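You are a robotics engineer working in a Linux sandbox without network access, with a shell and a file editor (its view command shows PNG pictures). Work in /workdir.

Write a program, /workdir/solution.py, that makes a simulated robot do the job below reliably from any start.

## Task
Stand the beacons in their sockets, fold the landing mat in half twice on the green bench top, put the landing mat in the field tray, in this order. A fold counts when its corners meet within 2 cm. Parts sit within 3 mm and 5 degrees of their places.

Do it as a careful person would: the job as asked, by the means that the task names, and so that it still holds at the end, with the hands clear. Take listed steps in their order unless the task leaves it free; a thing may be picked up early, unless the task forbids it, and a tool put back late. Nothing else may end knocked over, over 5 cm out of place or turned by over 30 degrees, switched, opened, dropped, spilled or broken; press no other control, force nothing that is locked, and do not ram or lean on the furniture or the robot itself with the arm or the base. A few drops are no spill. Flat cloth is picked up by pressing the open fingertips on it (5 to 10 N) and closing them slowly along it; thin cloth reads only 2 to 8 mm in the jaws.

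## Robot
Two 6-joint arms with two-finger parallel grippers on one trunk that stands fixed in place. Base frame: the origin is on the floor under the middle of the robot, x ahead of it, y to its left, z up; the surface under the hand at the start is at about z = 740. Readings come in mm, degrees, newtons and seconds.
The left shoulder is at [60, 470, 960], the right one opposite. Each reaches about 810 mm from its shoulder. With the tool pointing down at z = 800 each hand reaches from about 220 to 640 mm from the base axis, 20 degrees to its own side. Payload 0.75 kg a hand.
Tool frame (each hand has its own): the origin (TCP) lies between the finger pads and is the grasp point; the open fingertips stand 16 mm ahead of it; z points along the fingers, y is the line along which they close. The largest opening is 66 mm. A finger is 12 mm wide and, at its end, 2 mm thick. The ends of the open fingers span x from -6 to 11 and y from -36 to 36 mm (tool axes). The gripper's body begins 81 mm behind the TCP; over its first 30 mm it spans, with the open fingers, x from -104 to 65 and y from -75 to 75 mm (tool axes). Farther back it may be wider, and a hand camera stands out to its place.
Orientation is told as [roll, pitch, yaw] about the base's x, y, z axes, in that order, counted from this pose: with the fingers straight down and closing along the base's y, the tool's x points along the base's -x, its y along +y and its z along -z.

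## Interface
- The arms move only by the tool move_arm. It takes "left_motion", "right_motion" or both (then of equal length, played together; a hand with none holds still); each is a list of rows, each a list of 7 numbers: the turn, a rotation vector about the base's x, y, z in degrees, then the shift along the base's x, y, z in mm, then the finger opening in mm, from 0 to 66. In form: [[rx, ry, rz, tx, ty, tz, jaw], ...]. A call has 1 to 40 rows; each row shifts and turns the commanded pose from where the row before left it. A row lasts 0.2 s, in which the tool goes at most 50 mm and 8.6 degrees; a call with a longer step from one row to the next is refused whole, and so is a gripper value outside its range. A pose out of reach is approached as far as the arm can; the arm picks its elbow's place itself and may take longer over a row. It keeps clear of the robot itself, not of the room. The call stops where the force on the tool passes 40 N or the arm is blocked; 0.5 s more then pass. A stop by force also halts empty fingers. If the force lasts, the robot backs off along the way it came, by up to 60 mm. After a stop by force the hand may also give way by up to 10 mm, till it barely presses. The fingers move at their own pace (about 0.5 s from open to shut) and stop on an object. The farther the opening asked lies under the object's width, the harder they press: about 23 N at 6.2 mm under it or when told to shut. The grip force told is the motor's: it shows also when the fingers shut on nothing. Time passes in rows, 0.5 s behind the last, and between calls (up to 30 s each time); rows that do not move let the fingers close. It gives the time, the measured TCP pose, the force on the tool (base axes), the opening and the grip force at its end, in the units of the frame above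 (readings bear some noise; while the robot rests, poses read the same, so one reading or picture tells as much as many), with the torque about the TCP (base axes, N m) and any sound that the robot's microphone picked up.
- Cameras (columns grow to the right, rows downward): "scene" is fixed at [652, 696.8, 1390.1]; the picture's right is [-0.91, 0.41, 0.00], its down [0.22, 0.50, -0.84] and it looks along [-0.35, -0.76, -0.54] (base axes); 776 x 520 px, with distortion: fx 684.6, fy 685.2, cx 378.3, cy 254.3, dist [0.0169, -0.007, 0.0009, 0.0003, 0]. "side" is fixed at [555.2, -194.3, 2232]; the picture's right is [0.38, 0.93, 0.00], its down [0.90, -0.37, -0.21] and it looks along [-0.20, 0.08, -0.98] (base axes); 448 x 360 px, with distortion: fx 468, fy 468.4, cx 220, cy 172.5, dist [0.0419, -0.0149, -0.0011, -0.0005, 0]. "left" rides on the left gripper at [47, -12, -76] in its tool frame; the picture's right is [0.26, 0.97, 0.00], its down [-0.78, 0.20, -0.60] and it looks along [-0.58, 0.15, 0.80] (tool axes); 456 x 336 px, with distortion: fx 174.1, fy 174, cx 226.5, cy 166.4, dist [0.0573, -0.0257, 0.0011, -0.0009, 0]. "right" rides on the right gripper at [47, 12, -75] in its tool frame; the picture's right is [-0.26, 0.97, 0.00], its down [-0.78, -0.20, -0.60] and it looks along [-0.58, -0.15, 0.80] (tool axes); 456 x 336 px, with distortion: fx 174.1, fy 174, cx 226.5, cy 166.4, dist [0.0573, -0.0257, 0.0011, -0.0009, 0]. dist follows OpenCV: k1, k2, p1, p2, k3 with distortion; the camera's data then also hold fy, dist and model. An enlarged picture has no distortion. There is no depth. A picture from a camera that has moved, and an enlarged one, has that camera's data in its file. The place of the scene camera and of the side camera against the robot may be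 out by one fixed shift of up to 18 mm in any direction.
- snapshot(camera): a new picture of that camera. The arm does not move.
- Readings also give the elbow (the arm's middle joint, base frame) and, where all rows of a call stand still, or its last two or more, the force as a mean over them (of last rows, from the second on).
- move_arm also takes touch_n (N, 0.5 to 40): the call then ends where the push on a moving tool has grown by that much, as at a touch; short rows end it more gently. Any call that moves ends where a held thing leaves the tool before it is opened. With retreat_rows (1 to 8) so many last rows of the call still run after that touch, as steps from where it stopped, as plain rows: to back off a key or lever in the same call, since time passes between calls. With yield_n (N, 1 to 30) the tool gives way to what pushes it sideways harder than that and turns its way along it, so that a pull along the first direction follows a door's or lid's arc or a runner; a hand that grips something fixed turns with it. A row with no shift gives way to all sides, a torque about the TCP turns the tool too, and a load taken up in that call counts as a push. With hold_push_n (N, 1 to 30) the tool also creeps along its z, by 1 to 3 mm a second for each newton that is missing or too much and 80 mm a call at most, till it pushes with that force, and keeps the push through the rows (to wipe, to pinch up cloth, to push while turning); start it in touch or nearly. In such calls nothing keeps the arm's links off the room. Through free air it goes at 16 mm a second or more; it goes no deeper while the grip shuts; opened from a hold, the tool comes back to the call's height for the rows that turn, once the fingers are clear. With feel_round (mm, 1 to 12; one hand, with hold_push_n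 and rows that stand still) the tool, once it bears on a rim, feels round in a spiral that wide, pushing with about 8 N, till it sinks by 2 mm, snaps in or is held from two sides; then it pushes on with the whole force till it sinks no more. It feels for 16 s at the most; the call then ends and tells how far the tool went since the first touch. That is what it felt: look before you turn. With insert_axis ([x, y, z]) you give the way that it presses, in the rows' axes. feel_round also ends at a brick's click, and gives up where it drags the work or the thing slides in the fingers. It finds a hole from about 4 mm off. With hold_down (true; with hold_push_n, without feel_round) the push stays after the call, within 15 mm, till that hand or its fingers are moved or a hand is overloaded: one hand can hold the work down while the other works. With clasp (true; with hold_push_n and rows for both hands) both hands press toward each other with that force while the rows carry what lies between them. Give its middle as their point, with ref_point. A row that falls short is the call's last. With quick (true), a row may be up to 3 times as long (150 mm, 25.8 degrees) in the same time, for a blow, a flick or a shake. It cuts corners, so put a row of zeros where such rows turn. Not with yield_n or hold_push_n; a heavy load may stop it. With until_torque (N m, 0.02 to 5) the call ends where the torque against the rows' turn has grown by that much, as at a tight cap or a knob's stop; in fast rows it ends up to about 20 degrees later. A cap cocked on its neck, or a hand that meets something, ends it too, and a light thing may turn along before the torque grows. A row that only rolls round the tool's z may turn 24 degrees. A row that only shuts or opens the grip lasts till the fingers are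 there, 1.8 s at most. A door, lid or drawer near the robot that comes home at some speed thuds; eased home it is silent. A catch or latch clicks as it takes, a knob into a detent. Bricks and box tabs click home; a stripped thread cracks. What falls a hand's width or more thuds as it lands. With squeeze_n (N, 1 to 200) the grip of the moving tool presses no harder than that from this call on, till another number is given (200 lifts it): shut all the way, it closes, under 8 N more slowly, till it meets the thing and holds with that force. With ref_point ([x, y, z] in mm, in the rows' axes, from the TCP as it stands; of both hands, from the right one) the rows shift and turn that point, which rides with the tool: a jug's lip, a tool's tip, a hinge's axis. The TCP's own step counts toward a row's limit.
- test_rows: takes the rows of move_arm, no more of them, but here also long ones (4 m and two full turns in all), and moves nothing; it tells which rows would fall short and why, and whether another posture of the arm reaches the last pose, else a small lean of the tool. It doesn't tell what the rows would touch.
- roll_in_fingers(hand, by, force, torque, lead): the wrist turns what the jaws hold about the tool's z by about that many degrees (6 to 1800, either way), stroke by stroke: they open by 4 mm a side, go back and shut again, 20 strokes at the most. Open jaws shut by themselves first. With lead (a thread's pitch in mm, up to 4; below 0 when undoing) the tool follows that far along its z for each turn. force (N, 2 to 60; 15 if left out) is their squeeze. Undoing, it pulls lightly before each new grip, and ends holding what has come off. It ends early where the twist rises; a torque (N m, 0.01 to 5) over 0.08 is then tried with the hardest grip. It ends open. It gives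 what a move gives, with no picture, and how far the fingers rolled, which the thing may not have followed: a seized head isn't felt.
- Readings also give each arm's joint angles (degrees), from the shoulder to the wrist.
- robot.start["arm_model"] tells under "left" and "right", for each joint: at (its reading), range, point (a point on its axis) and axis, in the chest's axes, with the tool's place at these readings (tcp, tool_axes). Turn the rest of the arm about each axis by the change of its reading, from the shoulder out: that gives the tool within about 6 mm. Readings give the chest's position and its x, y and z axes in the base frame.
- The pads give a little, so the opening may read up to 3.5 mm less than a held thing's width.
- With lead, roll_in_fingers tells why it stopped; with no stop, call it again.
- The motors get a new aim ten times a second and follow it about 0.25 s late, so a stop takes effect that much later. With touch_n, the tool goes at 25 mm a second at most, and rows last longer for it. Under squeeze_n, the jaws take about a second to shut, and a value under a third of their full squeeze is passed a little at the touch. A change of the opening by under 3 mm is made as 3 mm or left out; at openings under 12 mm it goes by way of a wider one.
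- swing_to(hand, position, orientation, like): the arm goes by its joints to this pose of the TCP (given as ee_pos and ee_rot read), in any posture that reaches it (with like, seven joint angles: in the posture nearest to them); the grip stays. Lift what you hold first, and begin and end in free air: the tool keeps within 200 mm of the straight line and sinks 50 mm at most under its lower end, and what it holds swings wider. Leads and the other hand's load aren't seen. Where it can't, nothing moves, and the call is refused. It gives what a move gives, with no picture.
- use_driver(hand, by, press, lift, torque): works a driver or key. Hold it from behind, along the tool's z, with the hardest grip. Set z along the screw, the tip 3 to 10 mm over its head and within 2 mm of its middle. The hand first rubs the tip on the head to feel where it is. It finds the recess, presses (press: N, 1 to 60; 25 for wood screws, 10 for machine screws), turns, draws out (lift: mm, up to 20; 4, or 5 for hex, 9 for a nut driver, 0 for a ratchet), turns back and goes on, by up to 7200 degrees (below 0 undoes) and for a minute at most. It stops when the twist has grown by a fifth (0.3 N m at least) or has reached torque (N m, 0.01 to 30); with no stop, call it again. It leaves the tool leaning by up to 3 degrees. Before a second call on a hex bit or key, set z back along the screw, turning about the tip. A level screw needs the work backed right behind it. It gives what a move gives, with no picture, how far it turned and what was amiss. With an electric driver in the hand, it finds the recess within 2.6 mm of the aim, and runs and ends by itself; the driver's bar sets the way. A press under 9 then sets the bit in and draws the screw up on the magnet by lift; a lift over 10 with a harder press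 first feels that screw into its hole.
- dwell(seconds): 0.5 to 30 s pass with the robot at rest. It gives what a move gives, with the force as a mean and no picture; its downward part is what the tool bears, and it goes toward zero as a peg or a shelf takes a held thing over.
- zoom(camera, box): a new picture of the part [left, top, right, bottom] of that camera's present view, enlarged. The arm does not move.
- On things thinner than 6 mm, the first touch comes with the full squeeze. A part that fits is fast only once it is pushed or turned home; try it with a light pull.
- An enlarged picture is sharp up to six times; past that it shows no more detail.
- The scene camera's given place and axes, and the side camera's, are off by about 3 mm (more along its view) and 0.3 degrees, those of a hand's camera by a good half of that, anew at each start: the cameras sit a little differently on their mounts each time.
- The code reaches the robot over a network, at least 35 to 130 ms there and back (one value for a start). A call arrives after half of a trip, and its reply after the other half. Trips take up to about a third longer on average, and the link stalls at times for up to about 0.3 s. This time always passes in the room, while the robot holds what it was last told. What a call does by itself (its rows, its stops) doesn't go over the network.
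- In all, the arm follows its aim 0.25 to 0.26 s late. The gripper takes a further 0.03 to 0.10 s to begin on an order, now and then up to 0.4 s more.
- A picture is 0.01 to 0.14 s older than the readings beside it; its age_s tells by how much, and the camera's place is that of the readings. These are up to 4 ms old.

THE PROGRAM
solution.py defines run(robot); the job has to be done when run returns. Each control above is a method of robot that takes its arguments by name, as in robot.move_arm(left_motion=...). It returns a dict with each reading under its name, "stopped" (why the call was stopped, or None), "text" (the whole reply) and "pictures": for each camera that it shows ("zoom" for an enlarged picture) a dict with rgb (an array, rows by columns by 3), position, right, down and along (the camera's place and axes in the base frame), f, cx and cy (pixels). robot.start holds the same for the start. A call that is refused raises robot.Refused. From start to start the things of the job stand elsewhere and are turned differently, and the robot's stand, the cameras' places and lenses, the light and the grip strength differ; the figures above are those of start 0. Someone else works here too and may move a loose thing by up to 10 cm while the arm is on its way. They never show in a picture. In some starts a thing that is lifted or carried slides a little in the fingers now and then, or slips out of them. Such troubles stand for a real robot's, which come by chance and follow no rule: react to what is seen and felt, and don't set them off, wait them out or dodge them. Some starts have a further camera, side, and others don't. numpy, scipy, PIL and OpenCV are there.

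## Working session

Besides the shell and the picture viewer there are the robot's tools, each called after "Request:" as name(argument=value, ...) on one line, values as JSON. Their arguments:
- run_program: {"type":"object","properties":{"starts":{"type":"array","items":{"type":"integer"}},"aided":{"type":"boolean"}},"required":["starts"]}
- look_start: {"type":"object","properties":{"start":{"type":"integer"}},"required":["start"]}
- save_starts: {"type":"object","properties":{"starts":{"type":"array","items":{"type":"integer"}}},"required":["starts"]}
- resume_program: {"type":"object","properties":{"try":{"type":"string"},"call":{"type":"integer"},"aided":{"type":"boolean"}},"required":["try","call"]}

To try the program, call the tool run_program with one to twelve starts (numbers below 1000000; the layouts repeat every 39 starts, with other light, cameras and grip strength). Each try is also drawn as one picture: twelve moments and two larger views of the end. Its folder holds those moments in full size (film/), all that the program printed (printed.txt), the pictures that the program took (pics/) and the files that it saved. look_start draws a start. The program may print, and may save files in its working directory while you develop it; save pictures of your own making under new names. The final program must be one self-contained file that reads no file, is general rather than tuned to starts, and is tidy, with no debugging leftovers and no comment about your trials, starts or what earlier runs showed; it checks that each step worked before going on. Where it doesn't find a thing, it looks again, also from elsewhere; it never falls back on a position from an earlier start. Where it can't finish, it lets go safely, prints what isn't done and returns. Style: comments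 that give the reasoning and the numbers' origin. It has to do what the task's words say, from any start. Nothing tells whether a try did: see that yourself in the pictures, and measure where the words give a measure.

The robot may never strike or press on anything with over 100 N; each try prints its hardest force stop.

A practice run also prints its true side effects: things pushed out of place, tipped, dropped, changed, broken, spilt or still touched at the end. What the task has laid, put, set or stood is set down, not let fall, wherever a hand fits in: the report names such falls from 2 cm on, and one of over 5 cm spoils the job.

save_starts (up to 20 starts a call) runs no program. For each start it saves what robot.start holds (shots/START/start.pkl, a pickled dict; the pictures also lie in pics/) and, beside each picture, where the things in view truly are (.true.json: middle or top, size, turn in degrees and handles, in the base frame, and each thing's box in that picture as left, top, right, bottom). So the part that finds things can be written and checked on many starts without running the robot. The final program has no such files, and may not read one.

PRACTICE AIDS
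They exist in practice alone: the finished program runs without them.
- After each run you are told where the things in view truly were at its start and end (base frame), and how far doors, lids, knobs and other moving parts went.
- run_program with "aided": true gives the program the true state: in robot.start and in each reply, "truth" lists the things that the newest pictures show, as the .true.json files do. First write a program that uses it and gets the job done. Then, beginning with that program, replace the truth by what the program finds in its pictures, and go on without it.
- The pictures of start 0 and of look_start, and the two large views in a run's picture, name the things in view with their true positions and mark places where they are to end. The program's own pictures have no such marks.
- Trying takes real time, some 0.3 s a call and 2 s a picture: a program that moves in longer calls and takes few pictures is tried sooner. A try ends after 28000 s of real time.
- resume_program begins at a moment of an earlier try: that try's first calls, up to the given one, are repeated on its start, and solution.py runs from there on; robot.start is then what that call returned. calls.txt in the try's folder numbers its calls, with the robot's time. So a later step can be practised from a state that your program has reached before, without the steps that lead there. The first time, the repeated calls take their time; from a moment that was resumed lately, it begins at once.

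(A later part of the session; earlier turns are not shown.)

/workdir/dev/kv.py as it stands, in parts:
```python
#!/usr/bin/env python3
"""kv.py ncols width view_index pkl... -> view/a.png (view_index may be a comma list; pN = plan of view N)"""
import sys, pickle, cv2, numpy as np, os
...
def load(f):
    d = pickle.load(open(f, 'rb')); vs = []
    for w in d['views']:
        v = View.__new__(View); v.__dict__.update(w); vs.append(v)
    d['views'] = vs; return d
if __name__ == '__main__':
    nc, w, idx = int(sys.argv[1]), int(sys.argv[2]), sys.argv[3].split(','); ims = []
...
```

Request:
run_program(starts=[1,17,3,6,7,20,11,14,16,19,24,33], aided=true)

```text
start 1: the program ran to its end; ended at 313 s after 296 calls; force stops 0; side effects: none; picture: runs/027_start1/film.png
truly, at the start (base frame, mm): landing beacon middle [468.0, -121.0, 769.0], turned 71.0 degrees; landing beacon middle [392.0, -150.0, 769.0], turned -169.0 degrees; landing beacon middle [476.0, -273.0, 769.0], turned -33.0 degrees; landing mat middle [494.0, 86.0, 746.0], its own corners [[301.0, 219.0, 740.0], [343.0, -115.0, 753.0], [621.0, 99.0, 741.0], [659.0, 259.0, 740.0]], 81% lying open; green bench top top [548.0, -120.0, 740.0], turned -90.0 degrees; field tray top [426.0, -445.0, 744.0], turned -90.0 degrees; field tray middle [399.0, -445.0, 754.0], turned -90.0 degrees
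truly, at the end (base frame, mm): landing beacon middle [274.0, -374.0, 773.0], turned 72.0 degrees; landing beacon middle [274.0, -446.0, 773.0], turned -167.0 degrees; landing beacon middle [273.0, -519.0, 773.0], turned -38.0 degrees; landing mat middle [421.0, -460.0, 751.0], its own corners [[459.0, -393.0, 745.0], [442.0, -381.0, 745.0], [433.0, -384.0, 755.0], [449.0, -394.0, 748.0]], 16% lying open; green bench top top [548.0, -120.0, 740.0], turned -90.0 degrees; field tray top [426.0, -446.0, 744.0], turned -90.0 degrees; field tray middle [399.0, -446.0, 754.0], turned -90.0 degrees

start 17: the program ran to its end; ended at 338 s after 310 calls; force stops 0; side effects: none; picture: runs/027_start17/film.png
truly, at the start (base frame, mm): landing beacon middle [424.0, -99.0, 769.0], turned 54.0 degrees; landing beacon middle [465.0, -223.0, 769.0], turned 15.0 degrees; landing beacon middle [271.0, -117.0, 769.0], turned -71.0 degrees; landing mat middle [494.0, 101.0, 746.0], its own corners [[324.0, 262.0, 740.0], [314.0, -74.0, 753.0], [621.0, 95.0, 741.0], [683.0, 245.0, 740.0]], 81% lying open; green bench top top [548.0, -120.0, 740.0], turned -90.0 degrees; field tray top [426.0, -445.0, 744.0], turned -90.0 degrees; field tray middle [399.0, -445.0, 754.0], turned -90.0 degrees
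truly, at the end (base frame, mm): landing beacon middle [274.0, -374.0, 773.0], turned 52.0 degrees; landing beacon middle [273.0, -517.0, 773.0], turned 16.0 degrees; landing beacon middle [274.0, -445.0, 773.0], turned -71.0 degrees; landing mat middle [426.0, -459.0, 751.0], its own corners [[458.0, -384.0, 756.0], [459.0, -394.0, 749.0], [445.0, -392.0, 762.0], [449.0, -401.0, 764.0]], 16% lying open; green bench top top [548.0, -120.0, 740.0], turned -90.0 degrees; field tray top [426.0, -445.0, 744.0], turned -90.0 degrees; field tray middle [399.0, -445.0, 754.0], turned -90.0 degrees
Trying again: the beacon is no longer where it stood

start 3: the program ran to its end; ended at 220 s after 211 calls; force stops 0; side effects: none; picture: runs/027_start3/film.png
truly, at the start (base frame, mm): landing beacon middle [329.0, -92.0, 770.0], turned -7.0 degrees; landing beacon middle [402.0, -257.0, 769.0], turned 87.0 degrees; landing beacon middle [287.0, -202.0, 769.0], turned 90.0 degrees; landing mat middle [461.0, 110.0, 746.0], its own corners [[249.0, 216.0, 740.0], [343.0, -113.0, 740.0], [581.0, 135.0, 741.0], [598.0, 306.0, 740.0]], 84% lying open; green bench top top [548.0, -120.0, 740.0], turned -90.0 degrees; field tray top [426.0, -445.0, 744.0], turned -90.0 degrees; field tray middle [399.0, -445.0, 754.0], turned -90.0 degrees
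truly, at the end (base frame, mm): landing beacon middle [275.0, -365.0, 773.0], turned 0.0 degrees; landing beacon middle [273.0, -507.0, 773.0], turned 89.0 degrees; landing beacon middle [274.0, -435.0, 773.0], turned 134.0 degrees; landing mat middle [383.0, -47.0, 749.0], its own corners [[485.0, 12.0, 744.0], [394.0, 22.0, 740.0], [396.0, -2.0, 740.0], [371.0, 36.0, 741.0]], 21% lying open; green bench top top [548.0, -120.0, 740.0], turned -90.0 degrees; field tray top [427.0, -437.0, 744.0], turned -91.0 degrees; field tray middle [400.0, -437.0, 754.0], turned -91.0 degrees
Trying again: the beacon is no longer where it stood
GAVE UP fold 2

start 6: the program ran to its end; ended at 339 s after 321 calls; force stops 0; side effects: none; picture: runs/027_start6/film.png
truly, at the start (base frame, mm): landing beacon middle [551.0, -129.0, 769.0], turned 43.0 degrees; landing beacon middle [634.0, -231.0, 769.0], turned -40.0 degrees; landing beacon middle [537.0, -257.0, 769.0], turned 158.0 degrees; landing mat middle [409.0, 155.0, 746.0], its own corners [[208.0, 274.0, 740.0], [273.0, -57.0, 751.0], [534.0, 176.0, 741.0], [562.0, 339.0, 740.0]], 82% lying open; green bench top top [548.0, -120.0, 740.0], turned -90.0 degrees; field tray top [426.0, -445.0, 744.0], turned -90.0 degrees; field tray middle [399.0, -445.0, 754.0], turned -90.0 degrees
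truly, at the end (base frame, mm): landing beacon middle [274.0, -374.0, 773.0], turned 43.0 degrees; landing beacon middle [275.0, -445.0, 773.0], turned -54.0 degrees; landing beacon middle [275.0, -518.0, 773.0], turned 159.0 degrees; landing mat middle [428.0, -481.0, 751.0], its own corners [[436.0, -434.0, 762.0], [448.0, -416.0, 744.0], [453.0, -445.0, 746.0], [455.0, -443.0, 746.0]], 13% lying open; green bench top top [548.0, -120.0, 740.0], turned -90.0 degrees; field tray top [427.0, -445.0, 744.0], turned -90.0 degrees; field tray middle [400.0, -445.0, 754.0], turned -90.0 degrees

start 7: the program ran to its end; ended at 201 s after 194 calls; force stops 0; side effects: none; picture: runs/027_start7/film.png
truly, at the start (base frame, mm): landing beacon middle [272.0, -239.0, 769.0], turned 27.0 degrees; landing beacon middle [366.0, -99.0, 769.0], turned -70.0 degrees; landing beacon middle [423.0, -178.0, 769.0], turned 81.0 degrees; landing mat middle [480.0, 147.0, 746.0], its own corners [[300.0, 297.0, 740.0], [312.0, -40.0, 753.0], [608.0, 149.0, 741.0], [660.0, 304.0, 740.0]], 81% lying open; green bench top top [548.0, -120.0, 740.0], turned -90.0 degrees; field tray top [426.0, -445.0, 744.0], turned -90.0 degrees; field tray middle [399.0, -445.0, 754.0], turned -90.0 degrees
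truly, at the end (base frame, mm): landing beacon middle [273.0, -516.0, 773.0], turned 23.0 degrees; landing beacon middle [273.0, -372.0, 773.0], turned -72.0 degrees; landing beacon middle [273.0, -444.0, 773.0], turned 79.0 degrees; landing mat middle [373.0, -62.0, 752.0], its own corners [[452.0, 15.0, 743.0], [414.0, 1.0, 740.0], [350.0, -27.0, 747.0], [345.0, 32.0, 740.0]], 23% lying open; green bench top top [548.0, -120.0, 740.0], turned -90.0 degrees; field tray top [426.0, -445.0, 744.0], turned -90.0 degrees; field tray middle [399.0, -445.0, 754.0], turned -90.0 degrees
GAVE UP fold 2

start 20: the program ran to its end; ended at 291 s after 283 calls; force stops 0; side effects: none; picture: runs/027_start20/film.png
truly, at the start (base frame, mm): landing beacon middle [581.0, -246.0, 769.0], turned 111.0 degrees; landing beacon middle [480.0, -294.0, 769.0], turned 92.0 degrees; landing beacon middle [421.0, -218.0, 769.0], turned 106.0 degrees; landing mat middle [477.0, 102.0, 746.0], its own corners [[311.0, 267.0, 740.0], [294.0, -69.0, 752.0], [604.0, 93.0, 741.0], [670.0, 243.0, 740.0]], 82% lying open; green bench top top [548.0, -170.0, 740.0], turned -90.0 degrees; field tray top [426.0, -495.0, 744.0], turned -90.0 degrees; field tray middle [399.0, -495.0, 754.0], turned -90.0 degrees
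truly, at the end (base frame, mm): landing beacon middle [274.0, -422.0, 773.0], turned 112.0 degrees; landing beacon middle [274.0, -566.0, 773.0], turned 92.0 degrees; landing beacon middle [274.0, -494.0, 773.0], turned 106.0 degrees; landing mat middle [420.0, -518.0, 750.0], its own corners [[448.0, -475.0, 745.0], [447.0, -471.0, 744.0], [457.0, -468.0, 748.0], [446.0, -462.0, 751.0]], 13% lying open; green bench top top [548.0, -170.0, 740.0], turned -90.0 degrees; field tray top [427.0, -494.0, 744.0], turned -90.0 degrees; field tray middle [400.0, -494.0, 754.0], turned -90.0 degrees

start 11: the program ran to its end; ended at 298 s after 290 calls; force stops 0; side effects: none; picture: runs/027_start11/film.png
truly, at the start (base frame, mm): landing beacon middle [335.0, -239.0, 769.0], turned 69.0 degrees; landing beacon middle [434.0, -226.0, 769.0], turned 67.0 degrees; landing beacon middle [502.0, -154.0, 769.0], turned 67.0 degrees; landing mat middle [448.0, 129.0, 746.0], its own corners [[281.0, 293.0, 740.0], [266.0, -44.0, 751.0], [574.0, 120.0, 741.0], [640.0, 271.0, 740.0]], 82% lying open; green bench top top [548.0, -120.0, 740.0], turned -90.0 degrees; field tray top [426.0, -445.0, 744.0], turned -90.0 degrees; field tray middle [399.0, -445.0, 754.0], turned -90.0 degrees
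truly, at the end (base frame, mm): landing beacon middle [273.0, -516.0, 773.0], turned 69.0 degrees; landing beacon middle [273.0, -444.0, 773.0], turned 65.0 degrees; landing beacon middle [274.0, -372.0, 773.0], turned 67.0 degrees; landing mat middle [422.0, -465.0, 751.0], its own corners [[428.0, -416.0, 750.0], [426.0, -408.0, 748.0], [445.0, -406.0, 744.0], [435.0, -423.0, 748.0]], 15% lying open; green bench top top [548.0, -120.0, 740.0], turned -90.0 degrees; field tray top [427.0, -445.0, 744.0], turned -90.0 degrees; field tray middle [400.0, -445.0, 754.0], turned -90.0 degrees
Trying again: the beacon is no longer where it stood

start 14: the program ran to its end; ended at 287 s after 279 calls; force stops 0; side effects: none; picture: runs/027_start14/film.png
truly, at the start (base frame, mm): landing beacon middle [407.0, -307.0, 769.0], turned -122.0 degrees; landing beacon middle [339.0, -234.0, 769.0], turned -28.0 degrees; landing beacon middle [316.0, -157.0, 769.0], turned 126.0 degrees; landing mat middle [469.0, 65.0, 746.0], its own corners [[307.0, 235.0, 740.0], [281.0, -102.0, 751.0], [596.0, 51.0, 741.0], [665.0, 204.0, 740.0]], 82% lying open; green bench top top [548.0, -170.0, 740.0], turned -90.0 degrees; field tray top [426.0, -495.0, 744.0], turned -90.0 degrees; field tray middle [399.0, -495.0, 754.0], turned -90.0 degrees
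truly, at the end (base frame, mm): landing beacon middle [273.0, -568.0, 773.0], turned -105.0 degrees; landing beacon middle [273.0, -496.0, 773.0], turned -15.0 degrees; landing beacon middle [273.0, -424.0, 773.0], turned 127.0 degrees; landing mat middle [409.0, -507.0, 753.0], its own corners [[462.0, -465.0, 769.0], [411.0, -450.0, 745.0], [408.0, -415.0, 744.0], [403.0, -407.0, 744.0]], 16% lying open; green bench top top [548.0, -170.0, 740.0], turned -90.0 degrees; field tray top [426.0, -495.0, 744.0], turned -90.0 degrees; field tray middle [399.0, -496.0, 754.0], turned -90.0 degrees

start 16: the program ran to its end; ended at 344 s after 337 calls; force stops 1, the hardest at 40 N; side effects: none; picture: runs/027_start16/film.png
truly, at the start (base frame, mm): landing beacon middle [328.0, -244.0, 769.0], turned -168.0 degrees; landing beacon middle [367.0, -95.0, 769.0], turned 20.0 degrees; landing beacon middle [492.0, -114.0, 769.0], turned 45.0 degrees; landing mat middle [456.0, 183.0, 746.0], its own corners [[251.0, 296.0, 740.0], [327.0, -33.0, 752.0], [581.0, 209.0, 741.0], [603.0, 371.0, 740.0]], 82% lying open; green bench top top [548.0, -120.0, 740.0], turned -90.0 degrees; field tray top [426.0, -445.0, 744.0], turned -90.0 degrees; field tray middle [399.0, -445.0, 754.0], turned -90.0 degrees
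truly, at the end (base frame, mm): landing beacon middle [268.0, -518.0, 773.0], turned -165.0 degrees; landing beacon middle [266.0, -446.0, 773.0], turned 9.0 degrees; landing beacon middle [264.0, -375.0, 773.0], turned 58.0 degrees; landing mat middle [425.0, -458.0, 750.0], its own corners [[453.0, -385.0, 744.0], [445.0, -406.0, 744.0], [455.0, -404.0, 749.0], [445.0, -419.0, 745.0]], 16% lying open; green bench top top [548.0, -120.0, 740.0], turned -90.0 degrees; field tray top [419.0, -443.0, 744.0], turned -89.0 degrees; field tray middle [392.0, -443.0, 754.0], turned -89.0 degrees

start 19: the program ran to its end; ended at 300 s after 281 calls; force stops 0; side effects: none; picture: runs/027_start19/film.png
truly, at the start (base frame, mm): landing beacon middle [316.0, -177.0, 769.0], turned -125.0 degrees; landing beacon middle [485.0, -252.0, 769.0], turned 173.0 degrees; landing beacon middle [488.0, -166.0, 769.0], turned -165.0 degrees; landing mat middle [478.0, 93.0, 746.0], its own corners [[282.0, 221.0, 740.0], [333.0, -113.0, 753.0], [604.0, 109.0, 741.0], [638.0, 269.0, 740.0]], 81% lying open; green bench top top [548.0, -120.0, 740.0], turned -90.0 degrees; field tray top [426.0, -445.0, 744.0], turned -90.0 degrees; field tray middle [399.0, -445.0, 754.0], turned -90.0 degrees
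truly, at the end (base frame, mm): landing beacon middle [273.0, -517.0, 773.0], turned -125.0 degrees; landing beacon middle [274.0, -445.0, 773.0], turned 157.0 degrees; landing beacon middle [274.0, -373.0, 773.0], turned -165.0 degrees; landing mat middle [427.0, -484.0, 750.0], its own corners [[445.0, -424.0, 749.0], [438.0, -430.0, 744.0], [447.0, -454.0, 747.0], [439.0, -427.0, 744.0]], 14% lying open; green bench top top [548.0, -120.0, 740.0], turned -90.0 degrees; field tray top [426.0, -445.0, 744.0], turned -90.0 degrees; field tray middle [399.0, -445.0, 754.0], turned -90.0 degrees

start 24: the program ran to its end; ended at 305 s after 293 calls; force stops 2, the hardest at 56 N; side effects: none; picture: runs/027_start24/film.png
truly, at the start (base frame, mm): landing beacon middle [364.0, -251.0, 769.0], turned 166.0 degrees; landing beacon middle [421.0, -139.0, 769.0], turned 14.0 degrees; landing beacon middle [504.0, -220.0, 769.0], turned 31.0 degrees; landing mat middle [472.0, 88.0, 746.0], its own corners [[341.0, 282.0, 740.0], [258.0, -44.0, 752.0], [594.0, 55.0, 741.0], [688.0, 189.0, 740.0]], 81% lying open; green bench top top [548.0, -120.0, 740.0], turned -90.0 degrees; field tray top [426.0, -445.0, 744.0], turned -90.0 degrees; field tray middle [399.0, -445.0, 754.0], turned -90.0 degrees
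truly, at the end (base frame, mm): landing beacon middle [252.0, -517.0, 773.0], turned 165.0 degrees; landing beacon middle [248.0, -373.0, 773.0], turned 25.0 degrees; landing beacon middle [251.0, -445.0, 773.0], turned 32.0 degrees; landing mat middle [394.0, -59.0, 749.0], its own corners [[477.0, 15.0, 740.0], [384.0, -24.0, 742.0], [389.0, 37.0, 747.0], [333.0, 42.0, 743.0]], 21% lying open; green bench top top [548.0, -120.0, 740.0], turned -90.0 degrees; field tray top [403.0, -441.0, 744.0], turned -89.0 degrees; field tray middle [376.0, -441.0, 754.0], turned -89.0 degrees
Trying again: the beacon is not in the fingers
GAVE UP fold 2

start 33: the program ran to its end; ended at 323 s after 302 calls; force stops 0; side effects: none; picture: runs/027_start33/film.png
truly, at the start (base frame, mm): landing beacon middle [564.0, -150.0, 769.0], turned -107.0 degrees; landing beacon middle [364.0, -136.0, 769.0], turned 24.0 degrees; landing beacon middle [494.0, -253.0, 769.0], turned 145.0 degrees; landing mat middle [409.0, 142.0, 746.0], its own corners [[268.0, 329.0, 740.0], [203.0, -2.0, 751.0], [533.0, 114.0, 741.0], [620.0, 254.0, 740.0]], 81% lying open; green bench top top [548.0, -120.0, 740.0], turned -90.0 degrees; field tray top [426.0, -445.0, 744.0], turned -90.0 degrees; field tray middle [399.0, -445.0, 754.0], turned -90.0 degrees
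truly, at the end (base frame, mm): landing beacon middle [273.0, -365.0, 773.0], turned -102.0 degrees; landing beacon middle [272.0, -436.0, 773.0], turned 24.0 degrees; landing beacon middle [270.0, -508.0, 773.0], turned 148.0 degrees; landing mat middle [416.0, -474.0, 750.0], its own corners [[442.0, -428.0, 748.0], [418.0, -415.0, 744.0], [441.0, -405.0, 744.0], [438.0, -410.0, 746.0]], 14% lying open; green bench top top [548.0, -120.0, 740.0], turned -90.0 degrees; field tray top [425.0, -439.0, 744.0], turned -91.0 degrees; field tray middle [398.0, -439.0, 754.0], turned -91.0 degrees
```

```bash
cd /workdir; for s in 1 6 11 19 17 7 14 24 3 20 16 33; do echo "== $s"; grep -E "^(VAR|FOLD1|F2=|G[0-9]=|IN=|GAVE|  DOWN|  SHUT)" runs/027_start$s/log.txt | sed 's/, /,/g; s/ at \[[^]]*\]//; s/ tips \[[^]]*\]//' | cut -c1-160; grep PINCH runs/027_start$s/log.txt | tail -n +3 | sed 's/, /,/g'; done
```

```text
== 1
VAR ('d','v') 0 30.0
FOLD1 err [11,4,2] [-2,5,10] open 0.44
F2= [[11,-2,3],[-9,-4,0],[-4,15,10],[1,-9,3]] spread 26 flat 25 open 0.19
  DOWN [[38,6,3],[16,6,0],[19,25,0],[26,1,2]] spread 27
  SHUT 6.0 [[24,16,13],[16,14,0],[-1,20,1],[20,10,2]] spread 28
G0= [[9,0,10],[0,0,0],[-14,7,6],[6,-6,2]] spread 25 flat 24 open 0.18
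  DOWN [[7,-6,2],[-2,-6,0],[-16,2,4],[4,-12,2]] spread 24
  SHUT 2.4 [[-1,-3,0],[-4,-8,0],[-19,6,5],[-8,-7,2]] spread 21
G1= [[10,1,3],[3,-5,0],[-14,8,8],[0,-4,4]] spread 25 flat 25 open 0.17
IN= [[13,-5,5],[-4,7,5],[-13,4,15],[3,-6,8]] spread 29 flat 27 open 0.16
PINCH [('right',1.8,21.1,3,[405,-104,755])]
== 6
VAR ('d','v') 0 38.0
FOLD1 err [-2,5,15] [-6,-5,5] open 0.42
F2= [[-4,10,17],[-13,-1,0],[18,-1,6],[0,-9,6]] spread 32 flat 31 open 0.17
  DOWN [[3,33,12],[-8,25,0],[23,22,0],[7,15,2]] spread 31
  SHUT 1.9 [[-17,8,20],[0,28,0],[4,-1,1],[-4,0,3]] spread 33
G0= [[-15,-3,16],[1,20,0],[9,-10,1],[4,-8,5]] spread 31 flat 30 open 0.15
  DOWN [[-24,-14,18],[-11,8,0],[-2,-20,1],[-7,-18,4]] spread 31
  SHUT 1.6 [[-29,-14,17],[-2,0,0],[-6,-18,2],[-8,-15,5]] spread 35
G1= [[-16,-4,17],[6,15,0],[6,-8,2],[4,-4,5]] spread 33 flat 28 open 0.15
IN= [[-12,1,22],[0,19,4],[5,-11,6],[7,-9,6]] spread 30 flat 29 open 0.13
PINCH [('right',2.2,19.0,2,[381,-93,756])]
== 11
VAR ('d','v') 8 30.0
FOLD1 err [3,-2,4] [1,5,5] open 0.46
F2= [[2,2,12],[-10,-6,0],[10,1,9],[-3,2,8]] spread 23 flat 22 open 0.19
  DOWN [[20,25,1],[7,17,0],[28,26,1],[17,26,0]] spread 22
  SHUT 2.1 [[-1,17,0],[0,12,0],[6,12,0],[-3,4,2]] spread 13
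G0= [[-6,7,1],[-1,1,0],[10,2,0],[-4,-9,5]] spread 19 flat 18 open 0.16
  DOWN [[-1,-66,1],[3,-72,0],[14,-71,0],[0,-82,5]] spread 19
  SHUT 0.0 [[-5,-61,1],[-1,-67,0],[10,-66,0],[-4,-77,5]] spread 19
G1= [[-5,7,1],[-1,0,0],[10,1,0],[-4,-9,6]] spread 19 flat 18 open 0.16
IN= [[-6,-3,10],[-7,5,8],[12,7,4],[1,-10,8]] spread 21 flat 20 open 0.15
PINCH [('right',2.1,19.1,2,[421,-100,760])]
== 19
VAR ('d','v') 8 38.0
FOLD1 err [-2,0,11] [4,-1,10] open 0.42
F2= [[16,11,9],[-19,-19,0],[10,-4,2],[-6,11,0]] spread 47 flat 46 open 0.17
  DOWN [[25,30,6],[-16,2,0],[14,16,0],[3,32,0]] spread 50
  SHUT 2.1 [[-1,23,6],[-6,11,0],[0,1,1],[-1,22,2]] spread 23
G0= [[4,9,4],[-8,-4,0],[1,-14,4],[3,10,0]] spread 25 flat 24 open 0.16
  DOWN [[-2,-61,4],[-15,-74,0],[-7,-84,4],[-3,-60,0]] spread 25
  SHUT 24.7 [[-1,-62,4],[-14,-75,0],[-6,-85,4],[-2,-61,0]] spread 25
G1= [[5,9,4],[-8,-4,0],[0,-14,4],[4,10,0]] spread 25 flat 24 open 0.16
IN= [[3,10,9],[-4,4,4],[5,-20,7],[-3,7,4]] spread 30 flat 30 open 0.14
PINCH [('right',2.1,23.0,0,[416,-90,759])]
== 17
VAR ('x','y') 0 30.0
FOLD1 err [-1,2,8] [-3,1,10] open 0.43
F2= [[1,-5,18],[0,-10,9],[7,18,23],[-9,-2,11]] spread 32 flat 29 open 0.19
  DOWN [[16,-16,15],[13,-20,5],[18,10,6],[4,-14,6]] spread 30
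  SHUT 1.8 [[27,-13,14],[23,-16,6],[0,4,11],[6,-14,18]] spread 32
G0= [[11,-5,14],[6,-8,5],[-11,16,7],[-6,-2,18]] spread 31 flat 30 open 0.18
  DOWN [[19,-10,10],[16,-11,0],[-3,12,4],[6,-9,13]] spread 32
  SHUT 1.8 [[0,8,6],[13,-1,0],[0,-7,11],[-4,-9,16]] spread 25
G1= [[-1,7,9],[6,-1,1],[-1,-1,12],[-4,-6,17]] spread 20 flat 13 open 0.17
IN= [[5,9,16],[6,-1,9],[-8,1,22],[-4,-8,24]] spread 21 flat 19 open 0.16
PINCH [('right',2.0,22.1,0,[392,-101,755])]
== 7
VAR ('x','y') 0 38.0
FOLD1 err [-12,-3,1] [-3,1,9] open 0.43
F2= [[62,10,3],[24,-4,0],[-40,-32,7],[-45,27,0]] spread 111 flat 111 open 0.23
GAVE UP fold 2
== 14
VAR ('x','y') 8 30.0
FOLD1 err [2,2,13] [3,5,9] open 0.43
F2= [[39,1,1],[14,-15,1],[-25,7,0],[-27,8,0]] spread 66 flat 66 open 0.2
  DOWN [[23,14,0],[-5,4,0],[-46,25,0],[-50,29,0]] spread 74
  SHUT 1.9 [[-4,11,0],[-4,2,0],[-12,27,0],[-24,31,2]] spread 35
G0= [[17,-6,0],[11,-16,0],[-9,9,0],[-20,13,0]] spread 42 flat 42 open 0.18
  DOWN [[18,22,4],[0,15,0],[-21,40,0],[-31,44,0]] spread 53
  SHUT 1.9 [[9,-4,17],[-4,27,0],[-14,43,3],[-26,52,2]] spread 68
G1= [[21,-24,24],[2,-8,0],[-6,13,0],[-17,19,0]] spread 63 flat 58 open 0.18
IN= [[41,-30,29],[-10,-16,5],[-13,19,4],[-18,27,4]] spread 86 flat 82 open 0.16
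PINCH [('right',1.9,17.8,1,[408,-100,760])]
== 24
VAR ('x','y') 8 38.0
FOLD1 err [5,6,0] [7,-3,10] open 0.42
F2= [[81,-2,0],[-12,-41,2],[-7,19,7],[-63,24,3]] spread 147 flat 146 open 0.21
GAVE UP fold 2
== 3
VAR ('xo','yo') 0 30.0
FOLD1 err [16,-4,3] [-12,0,7] open 0.43
F2= [[74,-5,4],[-18,5,0],[-15,-19,0],[-41,19,1]] spread 117 flat 117 open 0.21
GAVE UP fold 2
== 20
VAR ('xo','yo') 0 38.0
FOLD1 err [-6,-7,7] [4,7,4] open 0.45
F2= [[17,-2,11],[-18,-17,9],[6,11,0],[-5,9,11]] spread 38 flat 38 open 0.18
  DOWN [[31,5,1],[-7,-12,0],[21,18,0],[9,14,2]] spread 42
  SHUT 1.9 [[5,6,1],[5,-11,0],[2,14,5],[2,12,2]] spread 25
G0= [[11,1,1],[-9,-17,1],[1,9,5],[-2,7,9]] spread 28 flat 28 open 0.16
  DOWN [[7,33,2],[-23,16,1],[-12,41,6],[-12,39,8]] spread 35
  SHUT 1.9 [[-6,13,1],[-23,15,0],[-2,25,4],[-9,31,10]] spread 24
G1= [[8,-8,1],[-13,-10,0],[6,5,2],[-1,13,7]] spread 26 flat 25 open 0.14
IN= [[-2,-6,5],[-3,-2,4],[8,1,8],[-3,7,11]] spread 14 flat 13 open 0.13
PINCH [('right',2.2,20.2,-1,[423,-83,763])]
== 16
VAR ('xo','yo') 8 30.0
FOLD1 err [-7,-3,1] [5,9,6] open 0.4
F2= [[25,7,0],[-31,-7,0],[-5,-7,1],[11,6,0]] spread 57 flat 57 open 0.19
  DOWN [[32,15,0],[-26,3,0],[0,3,1],[15,15,0]] spread 59
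  SHUT 1.9 [[10,18,0],[-8,4,0],[-4,0,1],[-4,13,1]] spread 23
G0= [[20,9,0],[-10,-5,0],[-9,-9,5],[-1,5,0]] spread 33 flat 33 open 0.18
  DOWN [[23,27,0],[-17,16,0],[-17,14,4],[-9,24,0]] spread 42
  SHUT 1.9 [[-2,18,3],[-15,6,0],[-12,10,8],[-10,1,1]] spread 19
G1= [[6,15,0],[-5,-1,0],[2,2,3],[-4,-15,2]] spread 32 flat 32 open 0.16
IN= [[4,19,4],[-5,-3,4],[5,-1,9],[-5,-16,5]] spread 35 flat 35 open 0.16
PINCH [('right',2.2,19.9,1,[402,-113,761])]
== 33
VAR ('xo','yo') 8 38.0
FOLD1 err [7,-2,17] [5,1,11] open 0.43
F2= [[31,13,14],[-16,-27,0],[-7,10,0],[-7,5,1]] spread 63 flat 61 open 0.18
  DOWN [[23,12,0],[-26,-27,0],[-15,10,0],[-14,1,1]] spread 63
  SHUT 1.7 [[2,9,4],[-19,-24,0],[1,12,0],[-2,1,0]] spread 41
G0= [[10,9,6],[-15,-27,0],[2,12,0],[3,5,0]] spread 44 flat 44 open 0.16
  DOWN [[-19,22,9],[-49,-12,0],[-32,26,0],[-28,19,1]] spread 47
  SHUT 1.9 [[-30,2,13],[-50,6,0],[-33,42,0],[-31,38,2]] spread 42
G1= [[10,-8,14],[-15,-19,0],[2,16,0],[3,12,0]] spread 39 flat 39 open 0.16
IN= [[7,-14,8],[-17,-1,4],[6,10,4],[3,5,6]] spread 28 flat 27 open 0.14
PINCH [('right',2.2,23.3,2,[418,-95,762])]
```

```bash
cd /workdir
for r in 024 027; do for s in 1 17 3 6 7 20 11 14 16 19 24 33; do f=runs/${r}_start$s/log.txt; echo "$r/$s $(grep '^F2 holds' $f | sed 's/, /,/g; s/gap.*true mid//') $(grep LEVEL $f | grep right | sed -n 2p | sed 's/, /,/g' | cut -c8-150) $(grep PINCH $f | sed -n 2p | sed "s/, /,/g; s/.*'right'//") $(grep -E '^(FOLD2|F2=)' $f | sed 's/.*spread//' | cut -c1-4)"; done; done
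```

```text
024/1 F2 holds [[371,-64],[470,-69]] 44  [493,-72,6] [477,-69,0]  right z -1.6 off 2.8 [(3.4,4),(2.7,28),(2.0,13),(1.3,30),(0.7,1),(0.2,-13),(0.1,-30)] ,1.8,20.7,1,[471,-66,759])]  32 
024/17 F2 holds [[343,-68],[444,-67]] 44  [455,-62,6] [451,-64,0]  right z 0.3 off 3.0 [(3.2,14),(2.9,19),(2.0,23),(1.3,42),(0.7,13),(-0.0,6),(-0.5,-41)] ,2.0,14.0,3,[448,-61,761])]  35 
024/3 F2 holds [[355,-59],[455,-58]] 36  [475,-61,4] [464,-58,0]  right z 4.8 off -0.2 [(3.3,14),(3.0,13),(2.4,11),(1.7,12),(1.3,23),(0.9,-1),(0.3,-9),(-0.0,-32)] ,2.2,20.1,-1,[454,-58,759])]  66 
024/6 F2 holds [[317,-67],[430,-70]] 34  [435,-68,8] [433,-62,0]  right z 2.9 off 3.4 [(3.3,10),(2.9,13),(1.9,7),(1.5,16),(0.8,13),(0.2,-26)] ,1.9,18.0,3,[434,-65,760])]  26 
024/7 F2 holds [[360,-68],[447,-71]] 44  [475,-71,8] [457,-68,0]  right z 1.2 off 1.9 [(3.0,14),(2.5,16),(1.7,8),(1.1,16),(0.5,14),(0.0,-28)] ,1.6,20.1,2,[449,-68,758])]  107
024/20 F2 holds [[340,-64],[430,-66]] 40  [446,-65,12] [438,-68,0]  right z 0.5 off 3.3 [(3.3,23),(2.5,20),(2.2,19),(1.3,18),(0.5,17),(0.1,-29)] ,1.9,21.9,3,[434,-61,759])]  105
024/11 F2 holds [[371,-75],[470,-63]] 44  [494,-61,4] [491,-65,0]  right z -1.4 off 0.6 [(3.0,9),(2.8,48),(2.1,28),(1.3,50),(1.0,24),(0.3,-11),(-0.1,-35)] ,1.9,19.5,-2,[468,-60,759])]  55 
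024/14 F2 holds [[352,-70],[451,-66]] 44  [458,-63,6] [452,-65,2]  right z 2.6 off 3.3 [(3.3,33),(2.9,19),(2.1,14),(1.3,14),(0.6,14),(0.1,26),(-0.3,-42)] ,2.2,17.8,4,[455,-59,757])]  82 
024/16 F2 holds [[371,-78],[475,-76]] 44  [485,-77,4] [480,-75,0]  right z 3.5 off 1.8 [(3.5,25),(2.8,17),(2.5,18),(1.1,14),(0.7,54),(0.4,1),(0.0,-37)] ,2.1,19.6,1,[475,-75,756])]  39 
024/19 F2 holds [[371,-60],[467,-60]] 44  [478,-59,6] [469,-61,0]  right z 0.9 off -2.6 [(3.3,25),(2.7,7),(2.4,63),(1.6,-4),(1.3,-2),(0.7,-5),(0.3,46),(-0.5,-5),(-0.8,-35)] ,1.8,22.9,-5,[462,-63,758])]  58 
024/24 F2 holds [[377,-63],[468,-59]] 44  [489,-59,10] [475,-62,0]  right z 0.0 off -7.6 [(4.5,24),(4.0,4),(3.4,19),(3.0,22),(2.2,5),(1.6,22),(1.0,11),(0.6,35),(-0.1,-15),(-0.5,-66)] ,1.8,20.3,-9,[460,-66,761])]  111
024/33 F2 holds [[353,-77],[447,-60]] 44  [448,-64,6] [447,-70,0]  right z -1.0 off 3.3 [(3.1,13),(2.3,18),(1.6,22),(1.1,23),(0.5,17),(-0.0,12),(-0.8,-37)] ,1.9,22.9,2,[448,-56,757])]  63 
027/1 F2 holds [[356,-77],[454,-65]] 38  [468,-67,6] [463,-72,0]  right z -2.5 off 3.6 [(3.3,7),(2.6,17),(1.9,10),(1.5,6),(0.9,13),(0.0,-17)] ,2.1,19.9,5,[458,-60,758])]  26 
027/17 F2 holds [[340,-53],[436,-58]] 38  [447,-62,9] [449,-64,0]  right z -1.9 off 2.8 [(3.6,26),(2.7,34),(1.9,33),(1.3,11),(0.7,9),(0.2,5),(-0.6,-33)] ,1.8,22.3,3,[436,-53,756])]  32 
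027/3 F2 holds [[349,-62],[442,-59]] 38  [458,-66,5] [456,-64,0]  right z 3.0 off 4.0 [(3.2,9),(3.0,32),(2.2,16),(1.6,5),(0.9,8),(0.4,-15),(-0.3,-50)] ,1.8,20.0,1,[445,-53,760])]  117
027/6 F2 holds [[340,-66],[425,-68]] 42  [432,-67,10] [436,-67,0]  right z 0.9 off 4.8 [(3.7,19),(3.0,10),(2.2,15),(1.5,13),(1.0,10),(0.2,18),(-0.3,11),(-0.7,-27)] ,1.9,18.7,5,[430,-61,761])]  32 
027/7 F2 holds [[347,-67],[448,-61]] 36  [453,-65,8] [460,-64,3]  right z -1.0 off 3.1 [(3.3,13),(2.6,17),(2.2,19),(1.5,11),(0.8,13),(0.2,1),(-0.4,-44)] ,1.8,20.0,4,[454,-54,760])]  111
027/20 F2 holds [[354,-56],[448,-62]] 38  [452,-64,6] [453,-64,0]  right z 0.7 off 3.5 [(3.3,16),(3.0,15),(2.2,17),(1.7,15),(1.0,14),(0.4,-6),(-0.3,-33)] ,1.9,20.3,4,[453,-56,760])]  38 
027/11 F2 holds [[355,-57],[468,-54]] 34  [472,-56,4] [470,-57,0]  right z -1.1 off 3.5 [(2.9,12),(2.5,13),(2.0,14),(1.2,10),(0.6,14),(-0.2,1),(-0.6,-36)] ,2.1,20.2,4,[471,-49,758])]  23 
027/14 F2 holds [[348,-68],[445,-58]] 38  [453,-58,11] [451,-62,0]  right z 3.4 off 2.9 [(3.5,18),(2.8,11),(2.0,15),(1.4,10),(0.4,17),(0.2,-13),(-0.1,-38)] ,1.9,17.8,4,[448,-52,758])]  66 
027/16 F2 holds [[330,-80],[433,-60]] 36  [445,-63,4] [446,-66,0]  right z 3.4 off 3.1 [(3.1,9),(2.6,28),(2.2,16),(1.5,9),(0.7,14),(0.2,-7),(-0.5,-39)] ,2.2,20.4,3,[436,-55,757])]  57 
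027/19 F2 holds [[350,-65],[448,-58]] 38  [452,-62,10] [451,-62,0]  right z 0.8 off 2.4 [(3.5,6),(3.0,7),(2.2,3),(1.4,6),(0.7,3),(0.1,-38)] ,2.1,21.1,2,[449,-54,757])]  47 
027/24 F2 holds [[362,-59],[458,-55]] 38  [475,-60,5] [469,-61,0]  right z 2.3 off 1.9 [(3.5,14),(3.1,6),(2.3,17),(1.9,7),(1.3,14),(0.7,-9),(0.5,-4),(-0.3,-45)] ,1.8,20.0,1,[459,-50,759])]  147
027/33 F2 holds [[361,-66],[449,-64]] 40  [457,-62,14] [451,-62,0]  right z 0.8 off 2.7 [(3.7,5),(3.3,14),(2.3,19),(1.8,13),(0.9,15),(0.5,-1),(-0.1,-24)] ,1.7,23.1,3,[452,-60,759])]  63 
```

```bash
cd /workdir && python3 - <<'E'
import sys; sys.argv=['x']
exec(open('dev/kv.py').read().split("if __name__")[0])
import glob
ims=[]
for s in (7,20,1,17):
    row=[]
    for tag,i in (('06_CLOSED',1),('07_MID70',1),('07_MID70',0)):
        k=load(glob.glob(f'runs/024_start{s}/k{tag}.pkl')[0]); v=k['views'][i]
        im=cv2.resize(v.rgb[:250,40:420,::-1],(500,329),interpolation=cv2.INTER_CUBIC); cv2.putText(im,f'{s} {tag} {v.name}',(3,14),0,.5,(0,255,255),1); row.append(im)
    ims.append(np.hstack(row))
cv2.imwrite('view/a.png',np.vstack(ims))
E
```

```text
(no output)
```

```bash
cd /workdir; ls; wc -l src/*.py dev/*.py
```

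```text
__pycache__
build.py
dev
pics
runs
shots
solution.py
src
start0
view
    79 src/05_dev.py
   153 src/10_geometry.py
   252 src/20_vision.py
   196 src/22_kit.py
    64 src/25_mat.py
   174 src/30_rig.py
    86 src/35_room.py
   239 src/40_beacons.py
   157 src/50_pinch.py
   221 src/60_fold.py
    13 dev/after.py
    66 dev/base0.py
    47 dev/c0.py
    78 dev/c1.py
    12 dev/cam.py
    29 dev/camerr.py
     3 dev/col.py
    12 dev/e1.py
    56 dev/e10.py
    54 dev/e11.py
   210 dev/e12.py
    40 dev/e13.py
   105 dev/e14.py
    25 dev/e15.py
    24 dev/e16.py
    22 dev/e17.py
     4 dev/e18.py
    25 dev/e19.py
    23 dev/e2.py
    20 dev/e3.py
    15 dev/e4.py
    58 dev/e5.py
    14 dev/e6.py
    26 dev/e7.py
    73 dev/e8.py
   107 dev/e9.py
    86 dev/h.py
    22 dev/kin.py
    27 dev/kv.py
  1602 dev/lib.py
    14 dev/m.py
    54 dev/mock.py
    27 dev/mont.py
   212 dev/old_60.py
   230 dev/old_60_midlift.py
     3 dev/pio.py
    48 dev/search.py
    36 dev/study.py
    18 dev/summ.py
    11 dev/t_b.py
    20 dev/t_kit.py
     8 dev/t_ly.py
     9 dev/t_ly2.py
    13 dev/t_mat.py
    15 dev/t_tray.py
    38 dev/tidy0.py
   110 dev/vis0.py
    16 dev/wb.py
  5401 total
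```

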